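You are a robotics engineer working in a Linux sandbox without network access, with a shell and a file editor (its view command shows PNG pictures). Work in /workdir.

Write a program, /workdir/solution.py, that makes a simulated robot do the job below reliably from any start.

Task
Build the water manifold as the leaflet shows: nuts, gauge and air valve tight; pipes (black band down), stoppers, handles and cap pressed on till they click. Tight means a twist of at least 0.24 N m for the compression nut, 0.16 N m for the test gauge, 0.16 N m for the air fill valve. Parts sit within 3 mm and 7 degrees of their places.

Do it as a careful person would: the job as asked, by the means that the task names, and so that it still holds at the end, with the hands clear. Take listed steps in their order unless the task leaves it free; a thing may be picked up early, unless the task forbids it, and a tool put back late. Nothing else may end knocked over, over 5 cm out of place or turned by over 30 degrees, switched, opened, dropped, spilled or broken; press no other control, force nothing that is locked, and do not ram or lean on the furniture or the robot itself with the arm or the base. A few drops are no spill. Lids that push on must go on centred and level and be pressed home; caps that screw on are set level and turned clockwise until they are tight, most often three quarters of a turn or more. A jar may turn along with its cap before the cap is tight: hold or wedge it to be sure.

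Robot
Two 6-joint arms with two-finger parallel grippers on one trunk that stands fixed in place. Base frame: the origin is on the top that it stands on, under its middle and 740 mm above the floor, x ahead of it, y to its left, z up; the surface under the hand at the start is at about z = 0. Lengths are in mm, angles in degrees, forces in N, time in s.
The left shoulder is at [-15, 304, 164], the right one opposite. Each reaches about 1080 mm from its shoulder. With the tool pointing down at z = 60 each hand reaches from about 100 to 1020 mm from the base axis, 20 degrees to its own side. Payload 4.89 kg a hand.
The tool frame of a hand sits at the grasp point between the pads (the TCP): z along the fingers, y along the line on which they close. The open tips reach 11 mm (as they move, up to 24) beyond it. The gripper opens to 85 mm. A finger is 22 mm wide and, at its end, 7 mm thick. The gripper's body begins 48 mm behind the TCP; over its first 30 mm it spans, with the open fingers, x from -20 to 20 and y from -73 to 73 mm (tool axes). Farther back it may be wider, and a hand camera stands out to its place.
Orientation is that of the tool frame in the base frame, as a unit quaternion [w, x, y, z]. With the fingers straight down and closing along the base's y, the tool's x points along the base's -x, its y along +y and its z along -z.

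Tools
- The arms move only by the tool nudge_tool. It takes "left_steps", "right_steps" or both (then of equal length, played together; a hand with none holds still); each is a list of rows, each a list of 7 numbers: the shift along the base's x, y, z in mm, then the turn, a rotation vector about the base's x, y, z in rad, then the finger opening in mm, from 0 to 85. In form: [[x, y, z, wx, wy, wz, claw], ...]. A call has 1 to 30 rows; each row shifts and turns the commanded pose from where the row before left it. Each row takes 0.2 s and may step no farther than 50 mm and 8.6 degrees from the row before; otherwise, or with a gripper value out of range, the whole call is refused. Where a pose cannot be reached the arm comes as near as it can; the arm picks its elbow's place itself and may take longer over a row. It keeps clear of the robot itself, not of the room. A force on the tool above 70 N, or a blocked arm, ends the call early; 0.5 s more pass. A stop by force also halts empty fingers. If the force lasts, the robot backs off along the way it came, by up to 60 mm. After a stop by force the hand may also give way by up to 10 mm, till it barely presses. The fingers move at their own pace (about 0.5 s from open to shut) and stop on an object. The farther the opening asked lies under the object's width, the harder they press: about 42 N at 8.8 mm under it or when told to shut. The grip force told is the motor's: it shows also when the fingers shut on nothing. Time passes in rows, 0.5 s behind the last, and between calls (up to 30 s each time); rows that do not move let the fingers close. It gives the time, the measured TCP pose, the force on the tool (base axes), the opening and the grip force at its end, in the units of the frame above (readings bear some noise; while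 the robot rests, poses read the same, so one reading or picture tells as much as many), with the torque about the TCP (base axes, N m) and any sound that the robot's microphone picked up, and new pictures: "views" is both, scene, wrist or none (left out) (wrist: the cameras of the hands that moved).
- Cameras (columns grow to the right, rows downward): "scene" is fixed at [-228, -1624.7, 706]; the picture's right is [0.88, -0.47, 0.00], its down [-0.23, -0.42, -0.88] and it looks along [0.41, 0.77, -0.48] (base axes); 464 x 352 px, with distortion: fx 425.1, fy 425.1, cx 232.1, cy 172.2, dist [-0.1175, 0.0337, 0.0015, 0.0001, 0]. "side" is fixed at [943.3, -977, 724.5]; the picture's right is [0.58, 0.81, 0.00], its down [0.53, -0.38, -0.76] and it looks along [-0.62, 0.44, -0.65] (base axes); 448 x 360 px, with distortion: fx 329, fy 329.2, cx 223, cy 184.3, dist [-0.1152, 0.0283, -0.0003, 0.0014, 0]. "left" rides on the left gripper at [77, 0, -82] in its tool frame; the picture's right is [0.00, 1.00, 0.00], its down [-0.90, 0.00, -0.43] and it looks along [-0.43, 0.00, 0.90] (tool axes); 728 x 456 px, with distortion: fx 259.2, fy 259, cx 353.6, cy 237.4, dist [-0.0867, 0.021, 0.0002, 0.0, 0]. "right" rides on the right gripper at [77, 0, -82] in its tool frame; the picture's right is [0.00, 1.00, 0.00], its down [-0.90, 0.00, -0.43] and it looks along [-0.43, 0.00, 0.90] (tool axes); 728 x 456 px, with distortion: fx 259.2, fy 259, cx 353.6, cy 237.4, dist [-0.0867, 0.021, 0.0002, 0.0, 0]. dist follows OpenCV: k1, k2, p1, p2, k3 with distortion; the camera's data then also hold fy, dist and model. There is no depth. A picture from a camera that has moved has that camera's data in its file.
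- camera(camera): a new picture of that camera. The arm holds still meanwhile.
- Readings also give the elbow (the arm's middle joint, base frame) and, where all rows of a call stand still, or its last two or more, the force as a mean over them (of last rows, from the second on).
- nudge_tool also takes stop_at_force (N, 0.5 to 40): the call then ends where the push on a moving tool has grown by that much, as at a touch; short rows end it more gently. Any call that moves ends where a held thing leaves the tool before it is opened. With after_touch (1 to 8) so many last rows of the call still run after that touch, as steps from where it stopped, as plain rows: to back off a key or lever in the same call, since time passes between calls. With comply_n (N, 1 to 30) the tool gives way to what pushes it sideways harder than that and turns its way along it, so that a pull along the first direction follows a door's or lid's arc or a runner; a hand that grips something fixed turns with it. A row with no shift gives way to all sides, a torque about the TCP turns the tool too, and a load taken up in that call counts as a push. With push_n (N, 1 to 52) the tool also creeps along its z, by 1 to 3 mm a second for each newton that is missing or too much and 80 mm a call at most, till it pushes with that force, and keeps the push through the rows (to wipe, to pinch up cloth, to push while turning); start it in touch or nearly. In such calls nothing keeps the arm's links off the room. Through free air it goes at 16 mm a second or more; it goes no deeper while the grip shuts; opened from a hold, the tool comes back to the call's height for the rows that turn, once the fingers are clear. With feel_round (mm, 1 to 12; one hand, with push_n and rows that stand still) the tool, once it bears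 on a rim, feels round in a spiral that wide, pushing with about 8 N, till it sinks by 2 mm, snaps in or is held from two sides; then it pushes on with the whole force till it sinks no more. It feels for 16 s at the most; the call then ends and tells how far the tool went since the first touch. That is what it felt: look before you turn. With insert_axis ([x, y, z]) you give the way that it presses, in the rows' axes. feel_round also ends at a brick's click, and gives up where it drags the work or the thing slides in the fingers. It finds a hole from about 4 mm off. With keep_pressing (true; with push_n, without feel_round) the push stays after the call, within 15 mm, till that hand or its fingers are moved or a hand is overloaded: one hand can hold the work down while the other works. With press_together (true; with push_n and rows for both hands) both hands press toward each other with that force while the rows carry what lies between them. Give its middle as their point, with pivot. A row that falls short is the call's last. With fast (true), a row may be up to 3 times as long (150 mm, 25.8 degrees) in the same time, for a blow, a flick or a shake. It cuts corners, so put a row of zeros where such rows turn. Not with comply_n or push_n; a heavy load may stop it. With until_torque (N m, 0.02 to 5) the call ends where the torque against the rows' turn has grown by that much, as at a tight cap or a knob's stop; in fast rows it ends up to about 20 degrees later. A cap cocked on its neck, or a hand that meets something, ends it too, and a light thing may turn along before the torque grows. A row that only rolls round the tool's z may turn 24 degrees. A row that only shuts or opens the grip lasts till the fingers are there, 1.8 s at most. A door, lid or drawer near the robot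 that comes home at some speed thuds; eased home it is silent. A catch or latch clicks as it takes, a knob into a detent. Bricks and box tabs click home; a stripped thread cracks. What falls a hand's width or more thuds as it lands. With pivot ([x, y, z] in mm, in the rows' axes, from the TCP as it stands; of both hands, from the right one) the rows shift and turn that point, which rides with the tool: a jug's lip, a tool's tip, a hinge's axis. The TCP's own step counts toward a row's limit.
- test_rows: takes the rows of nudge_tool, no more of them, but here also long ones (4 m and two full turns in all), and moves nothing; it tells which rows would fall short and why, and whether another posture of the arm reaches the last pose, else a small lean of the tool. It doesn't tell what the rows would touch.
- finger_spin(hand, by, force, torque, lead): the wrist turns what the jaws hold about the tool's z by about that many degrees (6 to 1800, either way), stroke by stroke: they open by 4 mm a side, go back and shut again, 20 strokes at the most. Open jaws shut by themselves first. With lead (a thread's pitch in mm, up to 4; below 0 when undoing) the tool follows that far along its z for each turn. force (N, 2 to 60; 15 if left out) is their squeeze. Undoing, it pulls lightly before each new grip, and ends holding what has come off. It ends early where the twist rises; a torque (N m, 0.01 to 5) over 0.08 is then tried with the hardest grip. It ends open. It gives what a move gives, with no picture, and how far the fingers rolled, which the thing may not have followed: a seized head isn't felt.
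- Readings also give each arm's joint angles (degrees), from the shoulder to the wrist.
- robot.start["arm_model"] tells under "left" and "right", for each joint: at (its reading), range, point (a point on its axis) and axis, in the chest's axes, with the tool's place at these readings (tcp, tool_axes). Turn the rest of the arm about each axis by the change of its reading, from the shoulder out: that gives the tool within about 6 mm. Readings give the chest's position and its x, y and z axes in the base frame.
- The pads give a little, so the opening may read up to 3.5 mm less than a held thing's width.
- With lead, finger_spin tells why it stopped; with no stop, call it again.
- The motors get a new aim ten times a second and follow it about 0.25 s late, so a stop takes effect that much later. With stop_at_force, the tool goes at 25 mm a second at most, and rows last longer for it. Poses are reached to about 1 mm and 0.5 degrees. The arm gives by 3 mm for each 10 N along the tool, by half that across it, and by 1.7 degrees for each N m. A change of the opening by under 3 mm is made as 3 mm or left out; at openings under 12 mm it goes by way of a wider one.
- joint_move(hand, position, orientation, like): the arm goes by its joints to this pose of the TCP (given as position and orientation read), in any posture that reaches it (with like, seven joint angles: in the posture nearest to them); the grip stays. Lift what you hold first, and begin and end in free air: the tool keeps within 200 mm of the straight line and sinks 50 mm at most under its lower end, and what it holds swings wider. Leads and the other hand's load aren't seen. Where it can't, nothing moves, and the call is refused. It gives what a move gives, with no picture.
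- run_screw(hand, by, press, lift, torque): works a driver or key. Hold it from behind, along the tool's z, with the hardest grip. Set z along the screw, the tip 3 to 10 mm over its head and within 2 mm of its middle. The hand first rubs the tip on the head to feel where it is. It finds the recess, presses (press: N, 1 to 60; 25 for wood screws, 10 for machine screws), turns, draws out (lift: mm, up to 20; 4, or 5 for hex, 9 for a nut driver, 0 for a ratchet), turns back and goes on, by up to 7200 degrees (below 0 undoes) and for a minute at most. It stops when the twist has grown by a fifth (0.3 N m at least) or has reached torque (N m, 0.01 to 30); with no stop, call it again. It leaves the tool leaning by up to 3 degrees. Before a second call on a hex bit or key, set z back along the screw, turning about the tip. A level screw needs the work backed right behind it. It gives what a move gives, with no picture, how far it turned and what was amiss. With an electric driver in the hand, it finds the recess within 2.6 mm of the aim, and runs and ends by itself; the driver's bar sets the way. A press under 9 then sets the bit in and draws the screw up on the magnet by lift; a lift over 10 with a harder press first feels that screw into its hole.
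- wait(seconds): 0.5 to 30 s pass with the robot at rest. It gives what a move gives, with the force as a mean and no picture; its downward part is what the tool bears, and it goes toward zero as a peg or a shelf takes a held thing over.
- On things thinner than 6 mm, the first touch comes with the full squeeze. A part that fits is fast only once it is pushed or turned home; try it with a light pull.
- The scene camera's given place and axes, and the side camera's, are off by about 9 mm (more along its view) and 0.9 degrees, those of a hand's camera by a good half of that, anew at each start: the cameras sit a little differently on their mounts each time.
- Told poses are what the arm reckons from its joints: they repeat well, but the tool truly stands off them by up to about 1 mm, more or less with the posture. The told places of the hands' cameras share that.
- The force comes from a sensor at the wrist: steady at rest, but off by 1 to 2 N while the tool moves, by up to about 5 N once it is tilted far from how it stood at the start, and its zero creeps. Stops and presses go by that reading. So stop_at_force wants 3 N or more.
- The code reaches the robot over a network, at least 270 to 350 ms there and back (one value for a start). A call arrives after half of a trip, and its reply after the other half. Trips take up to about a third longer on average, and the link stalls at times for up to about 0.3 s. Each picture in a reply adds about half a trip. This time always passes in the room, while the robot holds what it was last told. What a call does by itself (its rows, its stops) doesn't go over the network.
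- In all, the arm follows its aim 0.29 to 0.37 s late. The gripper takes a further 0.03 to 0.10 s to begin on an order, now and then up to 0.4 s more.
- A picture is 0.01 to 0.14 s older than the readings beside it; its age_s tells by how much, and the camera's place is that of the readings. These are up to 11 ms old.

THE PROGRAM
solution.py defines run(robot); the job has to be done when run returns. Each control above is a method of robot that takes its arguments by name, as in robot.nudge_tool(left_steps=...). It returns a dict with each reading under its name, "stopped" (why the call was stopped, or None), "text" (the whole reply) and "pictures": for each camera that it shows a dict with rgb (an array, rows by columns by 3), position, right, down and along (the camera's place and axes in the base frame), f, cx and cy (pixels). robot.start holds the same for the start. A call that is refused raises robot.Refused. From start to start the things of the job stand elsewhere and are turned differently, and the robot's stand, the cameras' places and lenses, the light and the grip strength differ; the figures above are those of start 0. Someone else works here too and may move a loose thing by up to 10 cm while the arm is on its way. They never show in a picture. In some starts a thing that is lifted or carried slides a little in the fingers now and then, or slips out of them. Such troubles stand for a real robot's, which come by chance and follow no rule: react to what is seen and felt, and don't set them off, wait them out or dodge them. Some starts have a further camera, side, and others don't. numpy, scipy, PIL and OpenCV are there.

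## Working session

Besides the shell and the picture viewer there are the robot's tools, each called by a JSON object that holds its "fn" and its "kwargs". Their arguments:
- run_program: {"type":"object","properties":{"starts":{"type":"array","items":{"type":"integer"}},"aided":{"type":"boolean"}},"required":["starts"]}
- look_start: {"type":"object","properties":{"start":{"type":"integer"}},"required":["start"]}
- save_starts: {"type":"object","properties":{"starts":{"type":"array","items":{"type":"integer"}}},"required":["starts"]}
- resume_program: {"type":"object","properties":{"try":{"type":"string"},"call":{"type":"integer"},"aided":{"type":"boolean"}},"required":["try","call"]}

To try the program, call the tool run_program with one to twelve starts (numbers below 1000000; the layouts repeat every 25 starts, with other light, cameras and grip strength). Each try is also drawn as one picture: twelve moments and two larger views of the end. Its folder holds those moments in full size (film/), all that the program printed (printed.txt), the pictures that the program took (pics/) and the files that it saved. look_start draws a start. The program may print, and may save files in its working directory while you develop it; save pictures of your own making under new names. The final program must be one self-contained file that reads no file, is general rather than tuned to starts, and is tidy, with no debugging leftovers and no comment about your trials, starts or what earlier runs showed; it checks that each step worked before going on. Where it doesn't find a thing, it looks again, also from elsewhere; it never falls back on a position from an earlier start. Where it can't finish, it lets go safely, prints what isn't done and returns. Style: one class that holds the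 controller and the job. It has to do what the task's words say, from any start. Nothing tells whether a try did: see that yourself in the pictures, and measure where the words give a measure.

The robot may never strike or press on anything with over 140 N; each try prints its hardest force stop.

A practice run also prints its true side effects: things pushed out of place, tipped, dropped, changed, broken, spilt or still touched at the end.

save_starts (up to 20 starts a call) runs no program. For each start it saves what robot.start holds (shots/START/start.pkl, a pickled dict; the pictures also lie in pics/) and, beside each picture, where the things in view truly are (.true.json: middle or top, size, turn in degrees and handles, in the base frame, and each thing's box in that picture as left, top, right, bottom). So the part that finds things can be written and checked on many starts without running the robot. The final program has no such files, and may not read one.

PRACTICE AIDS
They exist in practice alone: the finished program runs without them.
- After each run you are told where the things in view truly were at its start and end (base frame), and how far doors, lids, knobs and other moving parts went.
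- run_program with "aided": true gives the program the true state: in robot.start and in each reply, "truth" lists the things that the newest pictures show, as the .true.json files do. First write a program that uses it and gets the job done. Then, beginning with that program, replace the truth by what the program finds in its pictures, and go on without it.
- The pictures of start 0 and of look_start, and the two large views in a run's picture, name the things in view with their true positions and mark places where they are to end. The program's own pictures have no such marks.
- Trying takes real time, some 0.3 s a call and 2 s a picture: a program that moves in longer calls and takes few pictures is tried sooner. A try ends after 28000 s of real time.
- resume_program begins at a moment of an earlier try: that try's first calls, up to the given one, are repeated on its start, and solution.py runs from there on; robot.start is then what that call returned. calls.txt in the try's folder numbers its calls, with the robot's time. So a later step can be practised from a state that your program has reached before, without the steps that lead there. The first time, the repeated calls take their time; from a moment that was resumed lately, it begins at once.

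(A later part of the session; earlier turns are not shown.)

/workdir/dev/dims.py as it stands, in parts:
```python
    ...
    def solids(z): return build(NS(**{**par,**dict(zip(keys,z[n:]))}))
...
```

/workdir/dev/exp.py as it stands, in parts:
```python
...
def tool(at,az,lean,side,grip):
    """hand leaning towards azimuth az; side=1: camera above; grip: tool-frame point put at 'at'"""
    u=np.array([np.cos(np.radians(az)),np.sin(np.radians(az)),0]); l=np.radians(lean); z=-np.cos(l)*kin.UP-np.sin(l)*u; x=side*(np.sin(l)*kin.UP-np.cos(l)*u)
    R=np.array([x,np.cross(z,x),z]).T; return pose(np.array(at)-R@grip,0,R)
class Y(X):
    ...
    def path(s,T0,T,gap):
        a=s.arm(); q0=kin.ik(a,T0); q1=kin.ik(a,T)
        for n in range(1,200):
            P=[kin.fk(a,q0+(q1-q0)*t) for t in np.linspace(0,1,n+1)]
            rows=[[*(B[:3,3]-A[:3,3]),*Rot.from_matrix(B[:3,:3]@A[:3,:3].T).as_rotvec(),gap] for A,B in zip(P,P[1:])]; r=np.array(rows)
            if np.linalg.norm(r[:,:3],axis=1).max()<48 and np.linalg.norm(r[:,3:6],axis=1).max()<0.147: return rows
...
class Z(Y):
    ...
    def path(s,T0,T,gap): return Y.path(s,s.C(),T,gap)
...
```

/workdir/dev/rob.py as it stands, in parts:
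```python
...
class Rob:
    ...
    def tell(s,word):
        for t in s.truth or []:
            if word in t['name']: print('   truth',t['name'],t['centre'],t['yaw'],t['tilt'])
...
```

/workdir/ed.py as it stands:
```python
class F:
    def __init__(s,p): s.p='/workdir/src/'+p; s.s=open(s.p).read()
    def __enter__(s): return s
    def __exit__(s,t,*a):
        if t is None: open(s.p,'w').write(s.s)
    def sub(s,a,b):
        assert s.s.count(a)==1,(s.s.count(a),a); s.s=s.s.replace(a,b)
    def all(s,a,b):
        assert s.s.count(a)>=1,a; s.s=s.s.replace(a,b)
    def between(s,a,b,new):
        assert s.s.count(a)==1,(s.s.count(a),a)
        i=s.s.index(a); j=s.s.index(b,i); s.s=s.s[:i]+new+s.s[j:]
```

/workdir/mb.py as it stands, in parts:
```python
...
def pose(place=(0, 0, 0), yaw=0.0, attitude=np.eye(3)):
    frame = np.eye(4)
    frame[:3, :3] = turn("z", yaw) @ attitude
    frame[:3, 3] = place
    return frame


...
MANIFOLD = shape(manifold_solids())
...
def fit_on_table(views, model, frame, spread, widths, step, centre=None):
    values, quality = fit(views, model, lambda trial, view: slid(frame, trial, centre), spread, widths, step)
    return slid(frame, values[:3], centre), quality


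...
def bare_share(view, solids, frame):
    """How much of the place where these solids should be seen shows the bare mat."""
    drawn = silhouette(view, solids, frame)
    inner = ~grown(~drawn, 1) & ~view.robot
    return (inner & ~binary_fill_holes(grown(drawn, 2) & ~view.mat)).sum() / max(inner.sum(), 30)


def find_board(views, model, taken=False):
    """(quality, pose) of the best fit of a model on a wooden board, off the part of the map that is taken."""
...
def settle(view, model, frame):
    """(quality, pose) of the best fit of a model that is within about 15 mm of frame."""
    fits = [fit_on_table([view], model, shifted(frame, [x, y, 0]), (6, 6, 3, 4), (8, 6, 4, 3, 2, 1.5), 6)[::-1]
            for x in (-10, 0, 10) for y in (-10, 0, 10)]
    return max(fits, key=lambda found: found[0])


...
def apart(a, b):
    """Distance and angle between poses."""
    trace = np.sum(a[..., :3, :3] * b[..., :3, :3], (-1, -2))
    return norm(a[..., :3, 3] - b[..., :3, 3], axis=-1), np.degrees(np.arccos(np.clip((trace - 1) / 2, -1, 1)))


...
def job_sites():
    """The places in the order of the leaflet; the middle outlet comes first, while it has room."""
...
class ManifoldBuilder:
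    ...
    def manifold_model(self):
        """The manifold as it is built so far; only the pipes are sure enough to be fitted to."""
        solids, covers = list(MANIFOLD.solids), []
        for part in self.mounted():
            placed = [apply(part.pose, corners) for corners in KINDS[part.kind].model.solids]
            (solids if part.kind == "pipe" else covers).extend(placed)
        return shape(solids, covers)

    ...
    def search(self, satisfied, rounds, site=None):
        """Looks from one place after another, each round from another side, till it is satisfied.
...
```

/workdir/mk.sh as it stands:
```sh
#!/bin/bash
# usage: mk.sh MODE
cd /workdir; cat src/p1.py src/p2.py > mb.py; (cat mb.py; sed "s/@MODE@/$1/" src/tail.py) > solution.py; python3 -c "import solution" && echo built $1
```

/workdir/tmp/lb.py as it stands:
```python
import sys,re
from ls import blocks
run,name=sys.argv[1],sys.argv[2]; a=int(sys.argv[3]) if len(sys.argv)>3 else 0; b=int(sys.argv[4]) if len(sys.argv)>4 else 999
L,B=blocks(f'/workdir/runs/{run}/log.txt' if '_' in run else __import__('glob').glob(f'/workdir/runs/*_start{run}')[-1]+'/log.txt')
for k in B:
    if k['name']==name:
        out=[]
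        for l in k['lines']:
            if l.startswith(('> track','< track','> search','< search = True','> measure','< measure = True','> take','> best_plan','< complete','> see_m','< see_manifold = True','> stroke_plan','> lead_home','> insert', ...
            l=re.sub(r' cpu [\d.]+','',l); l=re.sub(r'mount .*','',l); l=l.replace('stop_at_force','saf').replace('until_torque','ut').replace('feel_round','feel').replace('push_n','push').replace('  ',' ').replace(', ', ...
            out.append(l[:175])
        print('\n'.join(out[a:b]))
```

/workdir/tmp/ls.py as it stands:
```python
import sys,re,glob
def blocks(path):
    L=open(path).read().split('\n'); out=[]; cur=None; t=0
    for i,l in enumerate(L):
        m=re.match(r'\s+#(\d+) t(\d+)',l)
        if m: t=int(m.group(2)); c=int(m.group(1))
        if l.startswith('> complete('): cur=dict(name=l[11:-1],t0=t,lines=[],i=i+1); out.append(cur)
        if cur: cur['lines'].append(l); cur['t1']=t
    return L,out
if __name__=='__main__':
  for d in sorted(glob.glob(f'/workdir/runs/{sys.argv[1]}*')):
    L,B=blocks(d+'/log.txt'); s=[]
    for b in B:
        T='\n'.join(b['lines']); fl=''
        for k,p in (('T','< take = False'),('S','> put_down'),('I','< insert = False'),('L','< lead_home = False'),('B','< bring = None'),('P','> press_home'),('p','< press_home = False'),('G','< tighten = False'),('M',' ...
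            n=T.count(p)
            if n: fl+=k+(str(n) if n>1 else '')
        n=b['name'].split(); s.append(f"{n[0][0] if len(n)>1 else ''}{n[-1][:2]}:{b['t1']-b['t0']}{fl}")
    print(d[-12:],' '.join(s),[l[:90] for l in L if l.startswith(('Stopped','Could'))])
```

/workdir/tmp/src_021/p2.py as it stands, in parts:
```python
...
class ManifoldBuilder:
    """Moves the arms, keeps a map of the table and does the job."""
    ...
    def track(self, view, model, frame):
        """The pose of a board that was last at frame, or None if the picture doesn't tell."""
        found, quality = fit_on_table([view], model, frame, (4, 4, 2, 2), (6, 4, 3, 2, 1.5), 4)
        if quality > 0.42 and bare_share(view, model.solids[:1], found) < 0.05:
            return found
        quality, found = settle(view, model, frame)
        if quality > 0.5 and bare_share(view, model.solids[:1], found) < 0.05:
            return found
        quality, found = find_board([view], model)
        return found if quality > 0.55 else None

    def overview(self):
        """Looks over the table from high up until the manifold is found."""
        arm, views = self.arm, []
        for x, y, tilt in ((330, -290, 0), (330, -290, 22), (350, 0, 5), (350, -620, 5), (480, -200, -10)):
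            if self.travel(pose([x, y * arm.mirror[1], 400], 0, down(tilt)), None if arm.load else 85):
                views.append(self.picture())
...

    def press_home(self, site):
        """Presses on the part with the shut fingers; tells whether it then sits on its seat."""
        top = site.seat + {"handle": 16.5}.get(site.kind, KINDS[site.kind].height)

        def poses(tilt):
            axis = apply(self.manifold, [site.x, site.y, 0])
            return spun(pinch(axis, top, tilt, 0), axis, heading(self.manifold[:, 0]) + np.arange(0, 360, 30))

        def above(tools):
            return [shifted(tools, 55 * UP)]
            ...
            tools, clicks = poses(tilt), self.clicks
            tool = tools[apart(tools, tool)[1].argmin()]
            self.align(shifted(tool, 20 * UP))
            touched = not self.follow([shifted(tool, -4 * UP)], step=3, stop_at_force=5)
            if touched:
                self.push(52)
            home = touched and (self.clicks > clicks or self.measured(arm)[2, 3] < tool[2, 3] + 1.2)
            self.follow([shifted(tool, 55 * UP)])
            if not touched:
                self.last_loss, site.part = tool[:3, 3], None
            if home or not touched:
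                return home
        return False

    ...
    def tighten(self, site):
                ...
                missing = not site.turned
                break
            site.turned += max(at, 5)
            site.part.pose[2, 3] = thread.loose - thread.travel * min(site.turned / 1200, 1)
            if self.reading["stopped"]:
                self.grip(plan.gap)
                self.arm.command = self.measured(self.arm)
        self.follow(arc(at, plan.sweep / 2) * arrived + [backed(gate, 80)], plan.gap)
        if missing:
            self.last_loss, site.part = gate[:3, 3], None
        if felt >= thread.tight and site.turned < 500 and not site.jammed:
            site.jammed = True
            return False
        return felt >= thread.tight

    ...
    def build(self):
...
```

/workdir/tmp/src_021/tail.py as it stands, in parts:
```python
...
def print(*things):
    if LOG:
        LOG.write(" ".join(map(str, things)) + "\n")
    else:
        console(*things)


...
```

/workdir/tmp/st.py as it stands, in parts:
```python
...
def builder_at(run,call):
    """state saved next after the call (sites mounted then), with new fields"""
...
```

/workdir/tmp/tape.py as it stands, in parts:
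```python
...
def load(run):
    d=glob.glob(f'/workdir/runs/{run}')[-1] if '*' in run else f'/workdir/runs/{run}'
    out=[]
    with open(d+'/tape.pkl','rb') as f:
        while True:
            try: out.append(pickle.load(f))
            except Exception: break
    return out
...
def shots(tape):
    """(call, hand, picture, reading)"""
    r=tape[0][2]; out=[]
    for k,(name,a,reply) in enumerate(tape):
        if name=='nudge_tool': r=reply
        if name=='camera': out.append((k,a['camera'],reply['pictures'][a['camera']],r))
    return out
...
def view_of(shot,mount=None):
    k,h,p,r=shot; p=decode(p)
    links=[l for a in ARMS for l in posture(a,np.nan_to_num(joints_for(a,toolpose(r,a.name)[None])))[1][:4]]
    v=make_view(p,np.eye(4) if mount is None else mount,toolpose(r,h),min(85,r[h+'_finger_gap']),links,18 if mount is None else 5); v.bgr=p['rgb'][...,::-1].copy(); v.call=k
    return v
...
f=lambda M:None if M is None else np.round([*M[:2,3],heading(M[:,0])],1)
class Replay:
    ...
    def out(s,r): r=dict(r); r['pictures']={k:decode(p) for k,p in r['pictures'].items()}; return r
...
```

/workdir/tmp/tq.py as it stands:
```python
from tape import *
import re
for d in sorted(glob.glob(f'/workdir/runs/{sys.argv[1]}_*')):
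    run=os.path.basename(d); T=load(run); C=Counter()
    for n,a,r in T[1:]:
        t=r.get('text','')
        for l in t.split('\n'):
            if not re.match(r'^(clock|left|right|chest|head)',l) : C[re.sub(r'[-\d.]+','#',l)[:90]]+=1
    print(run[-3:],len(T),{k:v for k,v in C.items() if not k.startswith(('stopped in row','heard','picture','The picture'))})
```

View /workdir/tmp/v349.png

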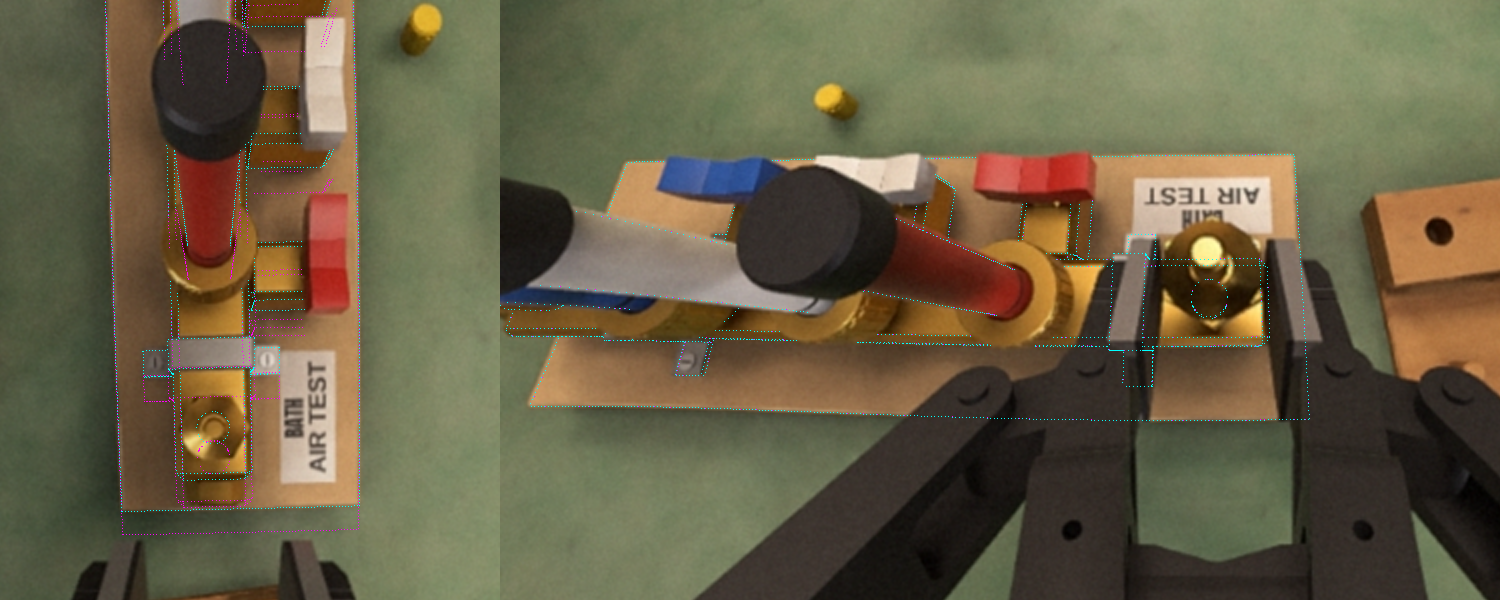

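```bash
cd /workdir/tmp; nproc; cat st.py; cat ../src/tail.py | head -90; grep -n "manifold" ../runs/021_start349/log.txt | head -8; grep -n "track" ../src/p2.py
```

```text
2
from tape import *
import mb,re
from fake import Fake
def builder_at(run,call):
    """state saved next after the call (sites mounted then), with new fields"""
    ks=sorted(int(re.search(r'state_(\d+)',p).group(1)) for p in glob.glob(f'/workdir/runs/{run}/state_*.pkl'))
    k=[k for k in ks if k<=call]
    st=pickle.load(open(f'/workdir/runs/{run}/'+(f'state_{k[-1]}.pkl' if k else 'survey.pkl'),'rb'))
    b=mb.ManifoldBuilder(Fake(0)); sites=b.sites; vars(b).update({k:v for k,v in st.items() if k in vars(b)})
    for s in b.sites: s.narrows=[o for o in sites if o.name==s.name][0].narrows
    for p in b.loose+b.mounted():
        for k,v in dict(sure=True,examined=False,stray=False).items(): vars(p).setdefault(k,v)
    return b
CASES=[('229',[262,-609,27],87,'blue pipe'),('231',[215,-20,7],433,'white handle'),('235',[390,-331,16],238,'white nut'),('235',[440,182,19],334,'white stopper'),('235',[355,-9,21],407,'red handle'),('236',[370,-8,29],45,'red pipe'),('238',[451,34,13],290,'white stopper'),('239',[360,-14,65],31,'white pipe'),('239',[450,121,7],91,'blue pipe'),('240',[151,-95,7],32,'white pipe'),('240',[243,-173,34],529,'white stopper'),('229',[195,-444,7],49,'red pipe'),('236',None,454,'valve')]
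def case(k):
    run,c,k0,name=CASES[k]; run='013_start'+run; b=builder_at(run,k0); site=[s for s in mb.job_sites() if s.name==name][0]
    if c is None: c=apply(b.rack,[-70,30,15])
    c=np.array(c,float)
    same=[p for p in b.loose if mb.suits(p,site)]
    if same and site.kind not in('nut','stopper','ring'): b.forget(same[0])
    rows=[]
    for s in shots(load(run)):
        if k0<=s[0]<k0+45 and norm(np.array(s[2]['position'])-c)<480:
            v=view_of(s,[a for a in b.arms if a.name==s[1]][0].mount)
            if sample(v,v.mat,project(v,c),40)[1]: rows.append(v)
    rows.sort(key=lambda v:norm(v.eye[:3,3]-c)); views=[]
    for v in rows:
        d=(v.eye[:3,3]-c)/norm(v.eye[:3,3]-c)
        if d[2]>0.6 and all(d@((w.eye[:3,3]-c)/norm(w.eye[:3,3]-c))<0.94 for w in views) and len(views)<3: views.append(v)
    return b,site,c,views,rows
if __name__=='__main__':
    ims=[]; out={}
    for k in (map(int,sys.argv[1:]) if sys.argv[1:] else range(len(CASES))):
        b,site,c,views,rows=case(k)
        P=[[p for p in coloured_places(v,b.clues(v,site),site.kind) if b.on_mat(p)] for v in rows]
        clues=[b.clues(v,site) for v in views]; t=time.process_time()
        part=locate(views,clues,site.kind,c+[8,-8,0],b.boards(),b.chance) if views else None
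        print(k,CASES[k][0],site.name,c.round(),[round(norm(v.eye[:3,3]-c)) for v in views],'hits',''.join(str(int(any(norm((p-c)[:2])<45 for p in q))) for q in P),'false',''.join(str(sum(norm((p-c)[:2])>45 for p in q)) for q in P),
              part and (middle(part).round(1),part.pose[:3,2].round(2),round(part.score,2),'stray' if part.stray else rest_of(part.pose), site.kind in('pipe','nut','cap') and upside_down(views,part)),f'{time.process_time()-t:.1f}s',flush=True)
        out[k]=part
        for j in range(3):
            if j>=len(views): ims+=[np.zeros((130,260,3),np.uint8)]; continue
            v=views[j]; h=int(259/norm(v.eye[:3,3]-c)*(30+KINDS[site.kind].height*0.35)); x0,y0=np.clip(project(v,c).astype(int)-h,0,[728-2*h,456-2*h]); z=65/h
            im=cv2.resize(v.bgr[y0:y0+2*h,x0:x0+2*h],(130,130),interpolation=cv2.INTER_CUBIC); m=cv2.resize(((clues[j][y0:y0+2*h,x0:x0+2*h]+1)*110).astype(np.uint8),(130,130),interpolation=0)
            if part: overlay(im,v,KINDS[site.kind].model,part.pose,(255,255,0),1.5,z,(x0,y0))
            text(im,str(k),(2,10)); ims.append(np.hstack([im,np.dstack([m]*3)]))
    ims+=[ims[0]*0]*(-len(ims)%6); cv2.imwrite('c.png',np.vstack([np.hstack(ims[i:i+6]) for i in range(0,len(ims),6)])); pickle.dump(out,open('strays.pkl','wb'))


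# ================================================================ development tail
import pickle
import sys
import time
import traceback

MODE = "@MODE@"
console, LOG = print, None


def print(*things):
    if LOG:
        LOG.write(" ".join(map(str, things)) + "\n")
    else:
        console(*things)


def short(frame):
    return None if frame is None else f"[{frame[0, 3]:.1f} {frame[1, 3]:.1f} {frame[2, 3]:.1f} yaw {heading(frame[:, 0]):.1f}]"


def describe(part):
    axis = part.pose[:, 2] if rest_of(part.pose) == "lying" else part.pose[:, 0]
    return f"{part.tone} {part.kind} {rest_of(part.pose)} {middle(part)[:2].round(1)} dir {heading(axis):.0f} r{part.range:.0f} s{part.score:.2f}" + (
        "" if part.sure else " UNSURE") + (" EX" if part.examined else "") + (
        f" STRAY z{middle(part)[2]:.1f} up{part.pose[2, 2]:.2f}" if part.stray else "")


def tool_text(tool):
    tilt = np.degrees(np.arctan2(tool[2, 0], -tool[2, 2]))
    return f"[{tool[0, 3]:.1f} {tool[1, 3]:.1f} {tool[2, 3]:.1f}] yaw {heading(tool[:, 1]) - 90:.0f} tilt {tilt:.0f}"


class Spy:
    def __init__(self, robot):
        self.robot, self.start, self.Refused, self.count = robot, robot.start, robot.Refused, 0
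        self.live = getattr(robot, "replay", None) is not True
        self.tape = open("tape.pkl", "wb") if self.live else None
        self.keep("start", {}, robot.start)

    def keep(self, name, arguments, reply):
        if self.live:
            reply = dict(reply)
            reply["pictures"] = {k: {**p, "rgb": cv2.imencode(".png", p["rgb"])[1]} for k, p in reply.get("pictures", {}).items()}
            pickle.dump((name, arguments, reply), self.tape)
            self.tape.flush()

    def nudge_tool(self, **arguments):
        reply = self.robot.nudge_tool(**arguments)
        self.count += 1
        self.keep("nudge_tool", arguments, reply)
        hand = "left" if "left_steps" in arguments else "right"
        w, x, y, z = reply[f"{hand}_orientation"]
        tool = pose(reply[f"{hand}_position"], 0, Rotation.from_quat([x, y, z, w]).as_matrix())
        rows = arguments[f"{hand}_steps"]
        options = " ".join(f"{k}={v}" for k, v in arguments.items() if k not in ("left_steps", "right_steps", "pivot", "insert_axis"))
        note = ""
        if reply.get("heard"):
            note += f" HEARD {reply['heard']}"
        if reply["stopped"]:
            note += f" STOP {reply['stopped'][:90]}"
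        if "out of reach" in reply["text"]:
            note += " REACH " + reply["text"][reply["text"].index("out of reach") - 30:][:220].replace("\n", " ")
        print(f"   #{self.count} t{reply['clock']:.0f} {hand[0]} {len(rows)}r g{rows[-1][6]:.0f} {options} -> {tool_text(tool)} gap {reply[hand + '_finger_gap']}"
              f" F {reply[hand + '_contact_force']} Tz {reply[hand + '_torque'][2]}{note}")
        return reply

    def camera(self, **arguments):
        reply = self.robot.camera(**arguments)
        self.count += 1
        self.keep("camera", arguments, reply)
        print(f"   #{self.count} picture")
        return reply


def brief(value):
    if isinstance(value, Record):
        fields = vars(value)
        if "entry" in fields:
            return value.name
        if "group" in fields:
            return (f"plan {value.arm.name} direct={value.rest is None} cost={fields.get('cost', 0):.1f} w={value.group.width} "
                    f"{describe(value.part)} tool {tool_text(value.tool)}" + ("" if value.rest is None else f" rest {short(value.rest)} {rest_of(value.rest)}"))
        if "sweep" in fields:
            return f"strokes {value.arm.name} tilt {value.tilt} centre {value.centre} sweep {value.sweep}"
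        if "kind" in fields:
            return describe(value)
        return fields.get("name", "view")
24:  manifold [282.6 29.1 0.0 yaw -89.9] mount [-0.57 -1.05 -2.44] [-0.6  -0.3   0.37]
32:manifold [282.6 29.1 0.0 yaw -89.9] rack [317.7 316.9 0.0 yaw 96.6] easel [500.0 30.0 0.0 yaw -6.0]
76:> see_manifold()
80:< see_manifold = True cpu 0.2
81:  manifold [282.8 29.2 0.0 yaw -89.9] mount [-0.57 -1.05 -2.44] [-0.6  -0.3   0.37]
94:> see_manifold()
98:< see_manifold = True cpu 0.3
99:  manifold [282.7 29.2 0.0 yaw -89.9] mount [-0.57 -1.05 -2.44] [-0.6  -0.3   0.37]
465:    def track(self, view, model, frame):
587:            found = self.track(view, self.manifold_model(), self.manifold)
590:            found = self.track(view, self.rack_model(), self.rack)
715:        found = self.track(view, model, self.manifold)
721:        found = view and self.track(view, model, self.manifold)
939:            found = self.track(view, self.rack_model(), self.rack)
```

```bash
cd /workdir/tmp; cat > tk.py <<'E'
from st import *
from multiprocessing import Pool
def job(d):
    run=os.path.basename(d); S={s[0]:s for s in shots(load(run))}; L=open(d+'/log.txt').read().split('\n'); out=[]; prior=None; cache={}
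    ks=sorted(int(re.search(r'state_(\d+)',p).group(1)) for p in glob.glob(d+'/state_*.pkl'))
    for i,l in enumerate(L):
        m=re.match(r'\s*manifold \[([-\d.]+) ([-\d.]+) [-\d.]+ yaw ([-\d.]+)',l)
        if m: prior=pose([float(m[1]),float(m[2]),0],float(m[3]))
        if l.startswith('> see_manifold'):
            c=int(re.match(r'\s+#(\d+)',L[i+1]).group(1))
            key=max([k for k in ks if k<=c],default=0)
            if key not in cache: cache[key]=builder_at(run,c)
            b=cache[key]; s=S[c]; arm=[a for a in b.arms if a.name==s[1]][0]
            if not arm.calibrated: arm=[a for a in builder_at(run,c+200).arms if a.name==s[1]][0]
            v=view_of(s,arm.mount); model=b.manifold_model()
            found,q=fit_on_table([v],model,prior,(4,4,2,2),(6,4,3,2,1.5),4); t=time.process_time()
            q2,f2=settle(v,model,prior)
            out.append((run,c,q,bare_share(v,model.solids[:1],found),q2,*apart(found,f2),apart(found,prior)[0],apart(f2,prior)[0],v.eye[2,2],time.process_time()-t))
    return out
if __name__=='__main__':
    ds=sorted(sum([glob.glob(f'/workdir/runs/{n}_*') for n in sys.argv[1:]],[]))
    with Pool(2) as p: R=sum(p.map(job,ds,1),[])
    pickle.dump(R,open('tk.pkl','wb'))
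    A=np.array([r[2:] for r in R]); print(len(A)); print(np.percentile(A,[0,1,5,25,50,75,95,99,100],axis=0).round(2))
    for r in R:
        if r[5]>1.2 or r[7]>4: print(r[0],r[1],np.round(r[2:],2))
E
OMP_NUM_THREADS=1 timeout 570 python tk.py 021
```

```text
297
[[ 9.000e-02  0.000e+00  1.500e-01  0.000e+00  0.000e+00  2.000e-02
   1.000e-02 -1.000e+00  4.800e-01]
 [ 1.900e-01  0.000e+00  2.400e-01  0.000e+00  0.000e+00  5.000e-02
   4.000e-02 -1.000e+00  5.100e-01]
 [ 4.600e-01  0.000e+00  4.700e-01  1.000e-02  0.000e+00  1.600e-01
   1.500e-01 -1.000e+00  5.800e-01]
 [ 5.800e-01  0.000e+00  5.800e-01  2.000e-02  0.000e+00  3.700e-01
   3.700e-01 -9.200e-01  8.000e-01]
 [ 6.500e-01  0.000e+00  6.400e-01  3.000e-02  1.000e-02  6.200e-01
   6.200e-01 -9.100e-01  9.900e-01]
 [ 6.900e-01  0.000e+00  6.900e-01  6.000e-02  1.000e-02  1.150e+00
   1.220e+00 -8.700e-01  1.150e+00]
 [ 7.400e-01  2.000e-02  7.400e-01  2.600e-01  5.000e-02  2.400e+00
   2.760e+00 -1.600e-01  1.510e+00]
 [ 7.900e-01  1.600e-01  7.800e-01  9.560e+00  5.400e-01  3.480e+00
   8.510e+00 -1.500e-01  1.580e+00]
 [ 8.400e-01  2.100e-01  8.500e-01  1.278e+01  7.600e-01  6.120e+00
   1.289e+01 -1.400e-01  1.640e+00]]
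021_start345 505 [ 0.41  0.    0.74  0.65  0.73  6.12  6.45 -1.    0.98]
021_start345 561 [ 0.61  0.    0.61  0.03  0.02  4.77  4.79 -0.9   1.07]
021_start348 547 [ 0.43  0.    0.47  2.03  0.03  4.37  5.24 -0.9   1.14]
021_start349 489 [ 0.41  0.03  0.72 11.6   0.05  3.24  8.38 -0.99  0.97]
021_start362 467 [ 0.49  0.03  0.46  3.15  0.08  0.28  3.41 -0.15  1.14]
021_start363 350 [ 0.59  0.    0.59  1.41  0.06  1.49  2.1  -0.87  0.84]
021_start378 28 [ 0.1   0.15  0.27  9.48  0.76  2.72 11.5  -0.9   0.52]
021_start383 30 [ 0.09  0.12  0.15 11.31  0.74  1.58 11.54 -0.9   0.68]
021_start403 28 [ 0.19  0.21  0.24  5.78  0.    2.84  7.46 -0.9   0.67]
021_start405 30 [ 0.12  0.18  0.15 12.78  0.53  0.45 12.89 -0.9   0.51]
```

```bash
cd /workdir; sed -n 570,612p src/p2.py; sed -n 933,952p src/p2.py; sed -n 100,137p src/p2.py
```

```text
        self.forget(part)
        self.last_loss = middle(part)

    def fixtures(self, view, boards=True):
        """Where a picture shows the robot and the things that are no loose parts, perhaps without their wood."""
        area = silhouette(view, self.manifold_model().skins[not boards:] + END_PLUGS, self.manifold)
        if self.rack is not None:
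            area |= silhouette(view, self.rack_model().skins[2 * (not boards):], self.rack)
        if self.easel is not None:
            area |= silhouette(view, EASEL.skins, self.easel)
        for arm in self.arms:
            area |= silhouette(view, [cylinder(75, 0, 60)], pose(arm.base * [1, 1, 0]))
        return grown(area, 2) | view.robot

    def notice(self, view, target=None):
        """Brings the map up to date with a picture; the target is measured anew unless it was examined."""
        if bare_share(view, MANIFOLD.solids[:1], self.manifold) > 0.08:
            found = self.track(view, self.manifold_model(), self.manifold)
            self.manifold = self.manifold if found is None else found
        if self.rack is not None and bare_share(view, RACK.solids[:1], self.rack) > 0.1:
            found = self.track(view, self.rack_model(), self.rack)
            self.move_rack(self.rack if found is None else found)
        unknown = self.fixtures(view)
        hidden = unknown.copy()
        for part in [part for part in self.loose if not part.racked]:
            drawn = silhouette(view, KINDS[part.kind].model.solids, part.pose)
            shown, distance = drawn & ~hidden, norm(middle(part) - view.eye[:3, 3])
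            settled = part.examined or (part is not target and part.score > 1.05 and distance > 0.8 * part.range)
            plain = distance < 450 and sample(view, view.mat, project(view, middle(part)), 12)[1]
            if plain and shown.sum() > max(30, 0.5 * drawn.sum()) and view.mat[shown].mean() > 0.8:
                self.lose(part)
            elif settled and view.mat[shown].sum() < 0.4 * shown.sum():
                unknown |= grown(drawn, 2)
        for found in find_parts(view, unknown, self.manifold[:3, 3]):
            near = [part for part in self.loose if norm((middle(part) - middle(found))[:2])
                    < 0.9 * (KINDS[part.kind].side + KINDS[found.kind].side)]
            if not near:
                self.loose.append(found)
            elif not near[0].racked and (doubt(found) < 1.5 * doubt(near[0]) or near[0] is target):
                revise(near[0], found)
        self.chart(view)

    def clues(self, view, site):
    # ------------------------------------------------------------ handling

    def measure(self, part):
        """Measures a part from the pose before its grasp; False if it is no longer there."""
        view = self.picture()
        if part.racked:
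            found = self.track(view, self.rack_model(), self.rack)
            self.move_rack(self.rack if found is None else found)
        before = part.pose
        self.notice(view, part)
        if part.pose is before and not part.stray and self.knows(part):
            model = KINDS[part.kind].model
            found, quality = fit_on_table([view], model, part.pose, (3, 3, 6), (5, 4, 3, 2, 1.5), 1, middle(part))
            if bare_share(view, model.solids, found) < min(0.35, 1.4 * quality - 0.2):
                part.pose = found
            else:
                self.lose(part)
        return self.knows(part)

    def final_grasp(self, plan):
    """The tilt of the tool at which the held part is upright."""
    return np.degrees(np.arctan2(hold[0, 2], -hold[2, 2]))


def make_site(kind, tone, x, y, entry, seat, *narrows):
    """A place on the manifold: the part's foot meets it at entry and is led down to seat.

    narrows are the depths under entry at which the part is past an edge that it may catch on."""
    return Record(kind=kind, tone=tone, x=x, y=y, entry=entry, seat=seat, narrows=narrows,
                  name=f"{tone} {kind}" if tone else kind, part=None, turned=0.0, jammed=False)


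# For a thread: the height at which the part rests on it and how much further it goes, the height of
# the fingertips over the part's foot, the tilts to try, the longest stroke, and the twists (N m) at
# which the turning slows down and ends.
EASY_TILTS = (0, 20, -20, 35, -35, 45, -45)
THREADS = {
    "nut": Record(loose=65, travel=6, tips=3, tilts=(28, 35, 45, 52, -35, -45), stroke=135, snug=0.3, tight=0.7),
    "valve": Record(loose=59, travel=3, tips=-1, tilts=EASY_TILTS, stroke=180, snug=0.24, tight=0.47),
    "gauge": Record(loose=59, travel=3, tips=24, tilts=EASY_TILTS, stroke=180, snug=0.24, tight=0.55),
}


def job_sites():
    """The places in the order of the leaflet; the middle outlet comes first, while it has room."""
    outlets = sorted(OUTLETS.items(), key=lambda outlet: abs(outlet[1]))
    rounds = [("pipe", BAR_Y, 84, 68, 5), ("ring", BAR_Y, 158, 88, 8), ("nut", BAR_Y, 158, 82, 8, 22),
              ("stopper", BAR_Y, 158, 144, 7), ("handle", VALVE_Y, 58.2, 50.5, 3.5)]
    sites = [make_site(kind, tone, x, *place) for kind, *place in rounds for tone, x in outlets]
    return sites + [make_site("valve", None, AIR_X, BAR_Y, 63, 59, 1.6),
                    make_site("cap", None, AIR_X, BAR_Y, 96.3, 85.5, 5),
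                    make_site("gauge", None, GAUGE_X, BAR_Y, 62, 59, 1)]


def tones_for(site):
    return (site.tone,) if site.kind in ("pipe", "handle") else KINDS[site.kind].tones
```

```bash
cd /workdir/tmp; cat > tk2.py <<'E'
from st import *
from multiprocessing import Pool
def three(v,model,prior):
    T=[time.process_time()]
    found,q=fit_on_table([v],model,prior,(4,4,2,2),(6,4,3,2,1.5),4)
    q2,f2=settle(v,model,prior)
    return [(q,found,bare_share(v,model.solids[:1],found)),(q2,f2,bare_share(v,model.solids[:1],f2))]
def job(d):
    rng=np.random.default_rng(int(d[-3:]))
    run=os.path.basename(d); S={s[0]:s for s in shots(load(run))}; L=open(d+'/log.txt').read().split('\n'); out=[]; prior=None; cache={}
    ks=sorted(int(re.search(r'state_(\d+)',p).group(1)) for p in glob.glob(d+'/state_*.pkl'))
    for i,l in enumerate(L):
        m=re.match(r'\s*manifold \[([-\d.]+) ([-\d.]+) [-\d.]+ yaw ([-\d.]+)',l)
        if m: prior=pose([float(m[1]),float(m[2]),0],float(m[3]))
        if l.startswith('> see_manifold'):
            c=int(re.match(r'\s+#(\d+)',L[i+1]).group(1))
            key=max([k for k in ks if k<=c],default=0)
            if not key: continue
            if key not in cache: cache[key]=builder_at(run,c)
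            b=cache[key]; s=S[c]; arm=[a for a in b.arms if a.name==s[1]][0]
            if not arm.calibrated: arm=[a for a in builder_at(run,c+200).arms if a.name==s[1]][0]
            v=view_of(s,arm.mount); model=b.manifold_model()
            if v.eye[2,2]>-0.65: continue
            base=three(v,model,prior); t=time.process_time(); far=find_board([v],model); t=time.process_time()-t
            trials=[]
            for dx in (rng.uniform(5,16),rng.uniform(16,100)):
                p=prior@pose([dx*rng.choice([-1,1]),rng.normal()*1.5,0],rng.normal()*0.3)
                trials.append((dx,three(v,model,p)))
            out.append((run,c,base,far,t,trials))
    return out
if __name__=='__main__':
    ds=sorted(sum([glob.glob(f'/workdir/runs/{n}_*') for n in sys.argv[1:]],[]))
    with Pool(2) as p: R=sum(p.map(job,ds,1),[])
    pickle.dump(R,open('tk2.pkl','wb')); print(len(R))
E
OMP_NUM_THREADS=1 python tk2.py 021
```

```text
Still running in the background as job /tmp/bash_jobs.1000/f6c5b229f774 (pid 2881).
```

```bash
J=/tmp/bash_jobs.1000/f6c5b229f774; cat $J/rc $J/stdout $J/stderr 2>&1 | tail; pgrep -af tk2.py; ls -la /workdir/tmp/tk2.pkl
```

```text
0
217
-rw-r--r-- 1 agent agent 303630 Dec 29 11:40 /workdir/tmp/tk2.pkl
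```

```bash
cd /workdir/tmp; cat > tk3.py <<'E'
from st import *
R=pickle.load(open('tk2.pkl','rb'))
def old(two,far):
    (q,F,b),(q2,F2,b2)=two
    if q>0.42 and b<0.05: return F
    if q2>0.5 and b2<0.05: return F2
    return far[1] if far[0]>0.55 else None
def new(two,far,bars=(0.42,0.5,0.55),enough=0.2):
    best=(0,None)
    for (q,F,b),bar in zip(two+[(*far,0)],bars):
        if b<0.05 and q-bar>best[0]: best=(q-bar,F)
        if best[0]>enough: break
    return best[1]
print('far time',np.percentile([r[4] for r in R],[50,100]))
for name,g in (('old',old),('new',new),('new.15',lambda a,b:new(a,b,enough=0.15)),('new all',lambda a,b:new(a,b,enough=9)),('tight',lambda a,b:new(a,b,(0.45,0.5,0.53),0.2))):
    C=Counter()
    for run,c,base,far,t,trials in R:
        true=max([(base[0][0]+0.05,base[0][1]),base[1][:2]],key=lambda x:x[0])[1]
        for k,two in enumerate([base]+[t[1] for t in trials]):
            F=g(two,far); d=None if F is None else apart(F,true)[0]
            C[k,'none' if F is None else 'ok' if d<1.5 else 'BAD']+=1
            if name=='new' and (F is not None and d>=1.5 or F is None and k==0): print('  ',run,c,k,d and round(d,1),[round(x[0],2) for x in two],round(far[0],2),[round(x[0],2) for x in base],k and round(trials[k-1][0]))
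    print(name,sorted(C.items()))
E
python tk3.py
```

```text
far time [1.3771183  2.72096732]
old [((0, 'ok'), 217), ((1, 'BAD'), 33), ((1, 'none'), 7), ((1, 'ok'), 177), ((2, 'BAD'), 8), ((2, 'none'), 73), ((2, 'ok'), 136)]
   021_start348 298 2 65.0 [np.float32(0.26), np.float32(0.57)] 0.42 [np.float32(0.64), np.float32(0.64)] 82
   021_start349 49 2 64.9 [np.float32(0.49), np.float32(0.5)] 0.41 [np.float32(0.65), np.float32(0.65)] 64
   021_start362 43 2 64.9 [np.float32(0.57), np.float32(0.58)] 0.39 [np.float32(0.7), np.float32(0.71)] 66
   021_start363 567 1 2.5 [np.float32(0.49), np.float32(0.55)] 0.56 [np.float32(0.55), np.float32(0.55)] 8
   021_start407 56 1 1.6 [np.float32(0.62), np.float32(0.74)] 0.74 [np.float32(0.74), np.float32(0.74)] 7
new [((0, 'ok'), 217), ((1, 'BAD'), 2), ((1, 'none'), 7), ((1, 'ok'), 208), ((2, 'BAD'), 3), ((2, 'none'), 73), ((2, 'ok'), 141)]
new.15 [((0, 'ok'), 217), ((1, 'BAD'), 2), ((1, 'none'), 7), ((1, 'ok'), 208), ((2, 'BAD'), 3), ((2, 'none'), 73), ((2, 'ok'), 141)]
new all [((0, 'ok'), 217), ((1, 'BAD'), 1), ((1, 'none'), 7), ((1, 'ok'), 209), ((2, 'BAD'), 3), ((2, 'none'), 73), ((2, 'ok'), 141)]
tight [((0, 'none'), 2), ((0, 'ok'), 215), ((1, 'none'), 7), ((1, 'ok'), 210), ((2, 'BAD'), 3), ((2, 'none'), 71), ((2, 'ok'), 143)]
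```

```bash
cd /workdir; python - <<'E'
from ed import F
with F('p2.py') as f:
    f.sub('''        """The pose of a board that was last at frame, or None if the picture doesn't tell."""
        found, quality = fit_on_table([view], model, frame, (4, 4, 2, 2), (6, 4, 3, 2, 1.5), 4)
        if quality > 0.42 and bare_share(view, model.solids[:1], found) < 0.05:
            return found
        quality, found = settle(view, model, frame)
        if quality > 0.5 and bare_share(view, model.solids[:1], found) < 0.05:
            return found
        quality, found = find_board([view], model)
        return found if quality > 0.55 else None
''','''        """The pose of a board that was last at frame, or None if the picture doesn't tell.

        The farther from there a fit is sought, the better it has to be."""
        searches = ((0.45, lambda: fit_on_table([view], model, frame, (4, 4, 2, 2), (6, 4, 3, 2, 1.5), 4)[::-1]),
                    (0.5, lambda: settle(view, model, frame)),
                    (0.55, lambda: find_board([view], model)))
        best, margin = None, 0.0
        for least, search in searches:
            quality, found = search()
            if quality - least > margin and bare_share(view, model.solids[:1], found) < 0.05:
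                best, margin = found, quality - least
            if margin > 0.15:
                break
        return best
''')
    f.sub('''part=None, turned=0.0, jammed=False)''','''part=None, turned=0.0, jammed=False, missed=False)''')
    f.sub('''    def press_home(self, site):
''','''    def miss(self, site, tool):
        """The fingers met nothing at a site: it is measured and tried once more before its part counts as lost."""
        site.missed = not site.missed
        if not site.missed:
            self.last_loss, site.part = tool[:3, 3], None

    def press_home(self, site):
''')
    f.sub('''            if not touched:
                self.last_loss, site.part = tool[:3, 3], None
''','''            if not touched:
                self.miss(site, tool)
''')
    f.sub('''        if missing:
            self.last_loss, site.part = gate[:3, 3], None
''','''        if missing:
            self.miss(site, gate)
''')
E
./mk.sh full; cd tmp; cat > tk4.py <<'E'
from st import *
from multiprocessing import Pool
import io,contextlib
def oldtrack(view, model, frame):
    found, quality = fit_on_table([view], model, frame, (4, 4, 2, 2), (6, 4, 3, 2, 1.5), 4)
    if quality > 0.42 and bare_share(view, model.solids[:1], found) < 0.05: return found,quality
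    quality, found = settle(view, model, frame)
    if quality > 0.5 and bare_share(view, model.solids[:1], found) < 0.05: return found,quality
    quality, found = find_board([view], model)
    return (found if quality > 0.55 else None),quality
def job(d):
    run=os.path.basename(d); r=Replay(run); r.tape=r.tape[:int(sys.argv[2])]; b=mb.ManifoldBuilder(r); new=b.track; out=[]
    def track(view,model,frame):
        o,q=oldtrack(view,model,frame); n=new(view,model,frame); rack=len(model.solids)<len(MANIFOLD.solids)
        out.append((run,r.k,'rack' if rack else 'man',round(float(q),2),o is None,n is None,None if o is None or n is None else np.round(apart(o,n),1).tolist()))
        return o
    b.track=track
    try:
        with contextlib.redirect_stdout(io.StringIO()): b.build()
    except SystemExit as e: print(run,e,r.k,len(out),'rack q',[x[3] for x in out if x[2]=='rack'],flush=True)
    for x in out:
        if x[4]!=x[5] or (x[6] and x[6][0]>0.5): print('   ',x,flush=True)
if __name__=='__main__':
    with Pool(2) as p: p.map(job,sorted(glob.glob(f'/workdir/runs/{sys.argv[1]}_*')),1)
E
OMP_NUM_THREADS=1 timeout 570 python tk4.py 021 125
```

```text
built full
021_start345 tape ends 125 12 rack q [0.71, 0.83, 0.8]
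021_start348 tape ends 125 11 rack q [0.6, 0.68, 0.69]
021_start349 tape ends 125 12 rack q [0.64, 0.76, 0.84]
021_start362 tape ends 125 11 rack q [0.7, 0.71, 0.72]
021_start367 tape ends 125 10 rack q [0.66, 0.72, 0.63]
021_start363 tape ends 125 10 rack q [0.62, 0.76, 0.73]
021_start378 tape ends 125 13 rack q [0.71, 0.91, 0.86]
021_start383 tape ends 125 13 rack q [0.68, 0.78, 0.56, 0.0]
021_start390 tape ends 125 12 rack q [0.68, 0.88, 0.8]
021_start403 tape ends 125 13 rack q [0.7, 0.73, 0.83]
021_start405 tape ends 125 15 rack q [0.68, 0.69, 0.74]
021_start407 tape ends 125 14 rack q [0.64, 0.84, 0.61]
```

```bash
cd /workdir/tmp; export OMP_NUM_THREADS=1; python tq.py 021 2>&1 | cut -c1-220 | head -50; python lb.py 345 valve | cut -c1-200 | sed -n 1,45p
```

```text
345 590 {'taken': 65, 'the right tool went since the first touch: [#, #, #]': 6, 'the left tool went since the first touch: [#, #, #]': 4}
348 576 {'taken': 65, 'the right tool went since the first touch: [#, #, #]': 11}
349 741 {'taken': 171, 'the right tool went since the first touch: [#, #, #]': 9}
362 553 {'taken': 54, 'the right tool went since the first touch: [#, #, #]': 7}
363 595 {'taken': 67, 'the right tool went since the first touch: [#, #, #]': 7}
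367 573 {'taken': 66, 'the right tool went since the first touch: [#, #, #]': 6, 'the left tool went since the first touch: [#, #, #]': 2}
378 576 {'taken': 62, 'the right tool went since the first touch: [#, #, #]': 9, 'the left tool went since the first touch: [#, #, #]': 4}
383 606 {'taken': 75, 'the right tool went since the first touch: [#, #, #]': 10}
390 613 {'taken': 69, 'the right tool went since the first touch: [#, #, #]': 9, 'the left tool went since the first touch: [#, #, #]': 1}
403 574 {'taken': 65, 'the right tool went since the first touch: [#, #, #]': 8, 'the left tool went since the first touch: [#, #, #]': 3}
405 582 {'taken': 64, 'the right tool went since the first touch: [#, #, #]': 8}
407 598 {'taken': 65, 'the right tool went since the first touch: [#, #, #]': 7}
< best_plan = plan left direct=True cost=8.3 w=(23.2 27) brass valve lying [401.  24.5] dir -76 r173 s1.23 tool [402.5 18.2 24.8] y-76 t55
  #492 t1360 l 25r g40 [414.6 -29.6 58.6] y-76 t55 40.5 F [1.7 -1.7 -1.1] Tz 0.11
  #493 picture
 measured brass valve lying [402.3 25.3] dir -76 r166 s1.15
  #494 t1362 l 1r g40 [414.0 -20.6 53.4] y-76 t55 40.7 F [1.7 -2.7 -1.3] Tz 0.09
  #495 t1365 l 11r g40 saf=8 [403.8 19.2 24.7] y-76 t55 40.7 F [1.5 -2.4 -1.2] Tz 0.08
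  #496 t1367 l 1r g0 [403.9 19.0 24.8] y-76 t55 26.7 F [2.2 -2.4 -0.9] Tz 0.1
  #497 t1368 l 2r g0 [404.1 18.9 49.5] y-76 t55 26.7 F [1.9 -2.1 -1.9] Tz 0.09
  #498 t1373 l 16r g0 [292.1 53.7 134.5] y-105 t-35 26.7 F [2.8 2.2 0.5] Tz -0.17
  #499 picture
 manifold [277.5 -88.7 0.0 y-89.6] 
  #500 t1375 l 1r g0 [292.5 54.0 100.1] y-105 t-35 26.7 F [2.9 2.0 0.7] Tz -0.2
< bring = [292.3 54.1 90.2 y75.4]
  #501 t1378 l 8r g0 saf=4 [291.8 53.8 89.6] y-104 t-35 26.7 F [2.6 2.3 0.5] Tz -0.18 STOP stopped in row 8 (left hand): the force on the tool changed by as much as was asked;
  #502 t1393 l 1r g0 push=8 feel=3 [283.7 57.7 84.5] y-104 t-36 23.7 F [-1.3 -8.4 13.4] Tz -0.25
< lead_home = True
  #503 t1395 l 3r g34 [292.3 56.5 131.3] y-104 t-35 34.4 F [2.8 2.1 0.7] Tz -0.21
< insert = True
> tighten(valve)
< stroke_plan = strokes left t20 centre 65.0 sweep 130
  #504 t1401 l 23r g33 [303.3 72.3 159.6] y65 t20 34.4 F [2.2 1.1 0.5] Tz -0.09
  #505 picture
 manifold [274.4 -83.0 0.0 y-87.8] 
  #506 t1403 l 1r g33 [293.1 71.8 140.6] y65 t20 34.4 F [2.6 1.5 1.1] Tz -0.08
  #507 t1406 l 12r g33 saf=8 [284.9 53.4 84.4] y65 t20 34.4 F [2.2 1.7 0.9] Tz -0.05
  #508 t1409 l 9r g33 [278.2 52.8 84.6] y-230 t20 34.4 F [1.6 2.4 1.1] Tz -0.14
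  #509 t1414 l 18r g18 ut=0.24 [288.7 46.4 84.2] y-0 t20 23.7 F [6.7 0.8 0.2] Tz 0.0
  #510 t1419 l 18r g33 [277.7 52.4 84.6] y-230 t20 32.8 F [2.0 2.6 1.1] Tz -0.14
  #511 t1424 l 18r g18 ut=0.24 [288.5 46.7 84.3] y-0 t20 23.7 F [5.9 -4.3 0.3] Tz 0.01
  #512 t1430 l 18r g33 [276.8 52.1 84.9] y-230 t20 32.8 F [1.9 2.8 1.2] Tz -0.17
  #513 t1435 l 18r g18 ut=0.24 [288.6 46.8 84.2] y0 t20 23.7 F [1.7 -8.6 0.2] Tz 0.05
  #514 t1440 l 18r g33 [278.4 52.7 84.0] y-230 t20 32.8 F [2.1 2.6 1.1] Tz -0.16
  #515 t1445 l 18r g18 ut=0.24 [287.8 47.0 83.4] y-0 t20 23.7 F [2.9 2.8 0.1] Tz -0.02
  #516 t1450 l 18r g33 [276.9 52.3 83.9] y-230 t20 32.8 F [1.7 2.2 1.3] Tz -0.12
  #517 t1455 l 18r g18 ut=0.24 [288.4 47.0 83.4] y-0 t20 23.7 F [-0.7 -6.0 -0.1] Tz 0.03
  #518 t1460 l 18r g33 [277.5 52.6 83.2] y-230 t20 32.8 F [2.0 2.8 1.2] Tz -0.16
  #519 t1465 l 18r g18 ut=0.24 [288.4 47.0 82.9] y-0 t20 23.7 F [-1.5 -2.8 1.0] Tz 0.02
  #520 t1470 l 18r g33 [277.9 51.5 82.7] y-230 t20 32.8 F [2.4 2.1 1.0] Tz -0.14
  #521 t1475 l 18r g18 ut=0.24 [287.6 47.1 82.6] y-0 t20 23.7 F [4.0 -6.1 0.3] Tz 0.02
  #522 t1481 l 18r g33 [277.7 52.8 83.0] y-230 t20 32.8 F [2.3 2.5 0.6] Tz -0.17
  #523 t1486 l 18r g18 ut=0.24 [288.7 47.3 83.0] y0 t20 23.7 F [3.1 -0.7 -0.3] Tz -0.02
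  #524 t1490 l 18r g33 [277.2 52.3 82.5] y-230 t20 32.8 F [2.2 2.9 0.7] Tz -0.17
  #525 t1495 l 18r g18 ut=0.24 [287.4 51.8 81.9] y38 t20 23.7 F [4.6 0.9 0.5] Tz 0.09 STOP stopped in row 15 (left hand): the torque grew by the a
  #526 t1496 l 1r g33 [287.4 51.8 81.9] y37 t20 32.8 F [2.6 0.5 0.0] Tz -0.07
  #527 t1500 l 12r g33 [277.2 51.7 82.4] y-230 t20 32.8 F [2.2 2.8 0.8] Tz -0.17
```

```bash
cd /workdir; ./mk.sh full; cp -r src tmp/src_022; cp mb.py solution.py; cp mb.py tmp/final_022.py; python -m pyflakes solution.py 2>&1 | head; awk 'length>120' solution.py | wc -l; wc -l solution.py; grep -nE "open\(|pickle|truth|imwrite|aided" solution.py; ls runs | grep -E "start4[2-9][0-9]" ; python - <<'E'
import solution as s, numpy as np
b=s.ManifoldBuilder.__new__(s.ManifoldBuilder); site=s.job_sites()[15]; site.part='x'; b.last_loss=None
b.miss(site,np.eye(4)); print(site.part,site.missed); b.miss(site,np.eye(4)); print(site.part,site.missed,b.last_loss)
E
```

```text
built full
python3.13: No module named pyflakes
0
2261 solution.py
x True
None False [0. 0. 0.]
```

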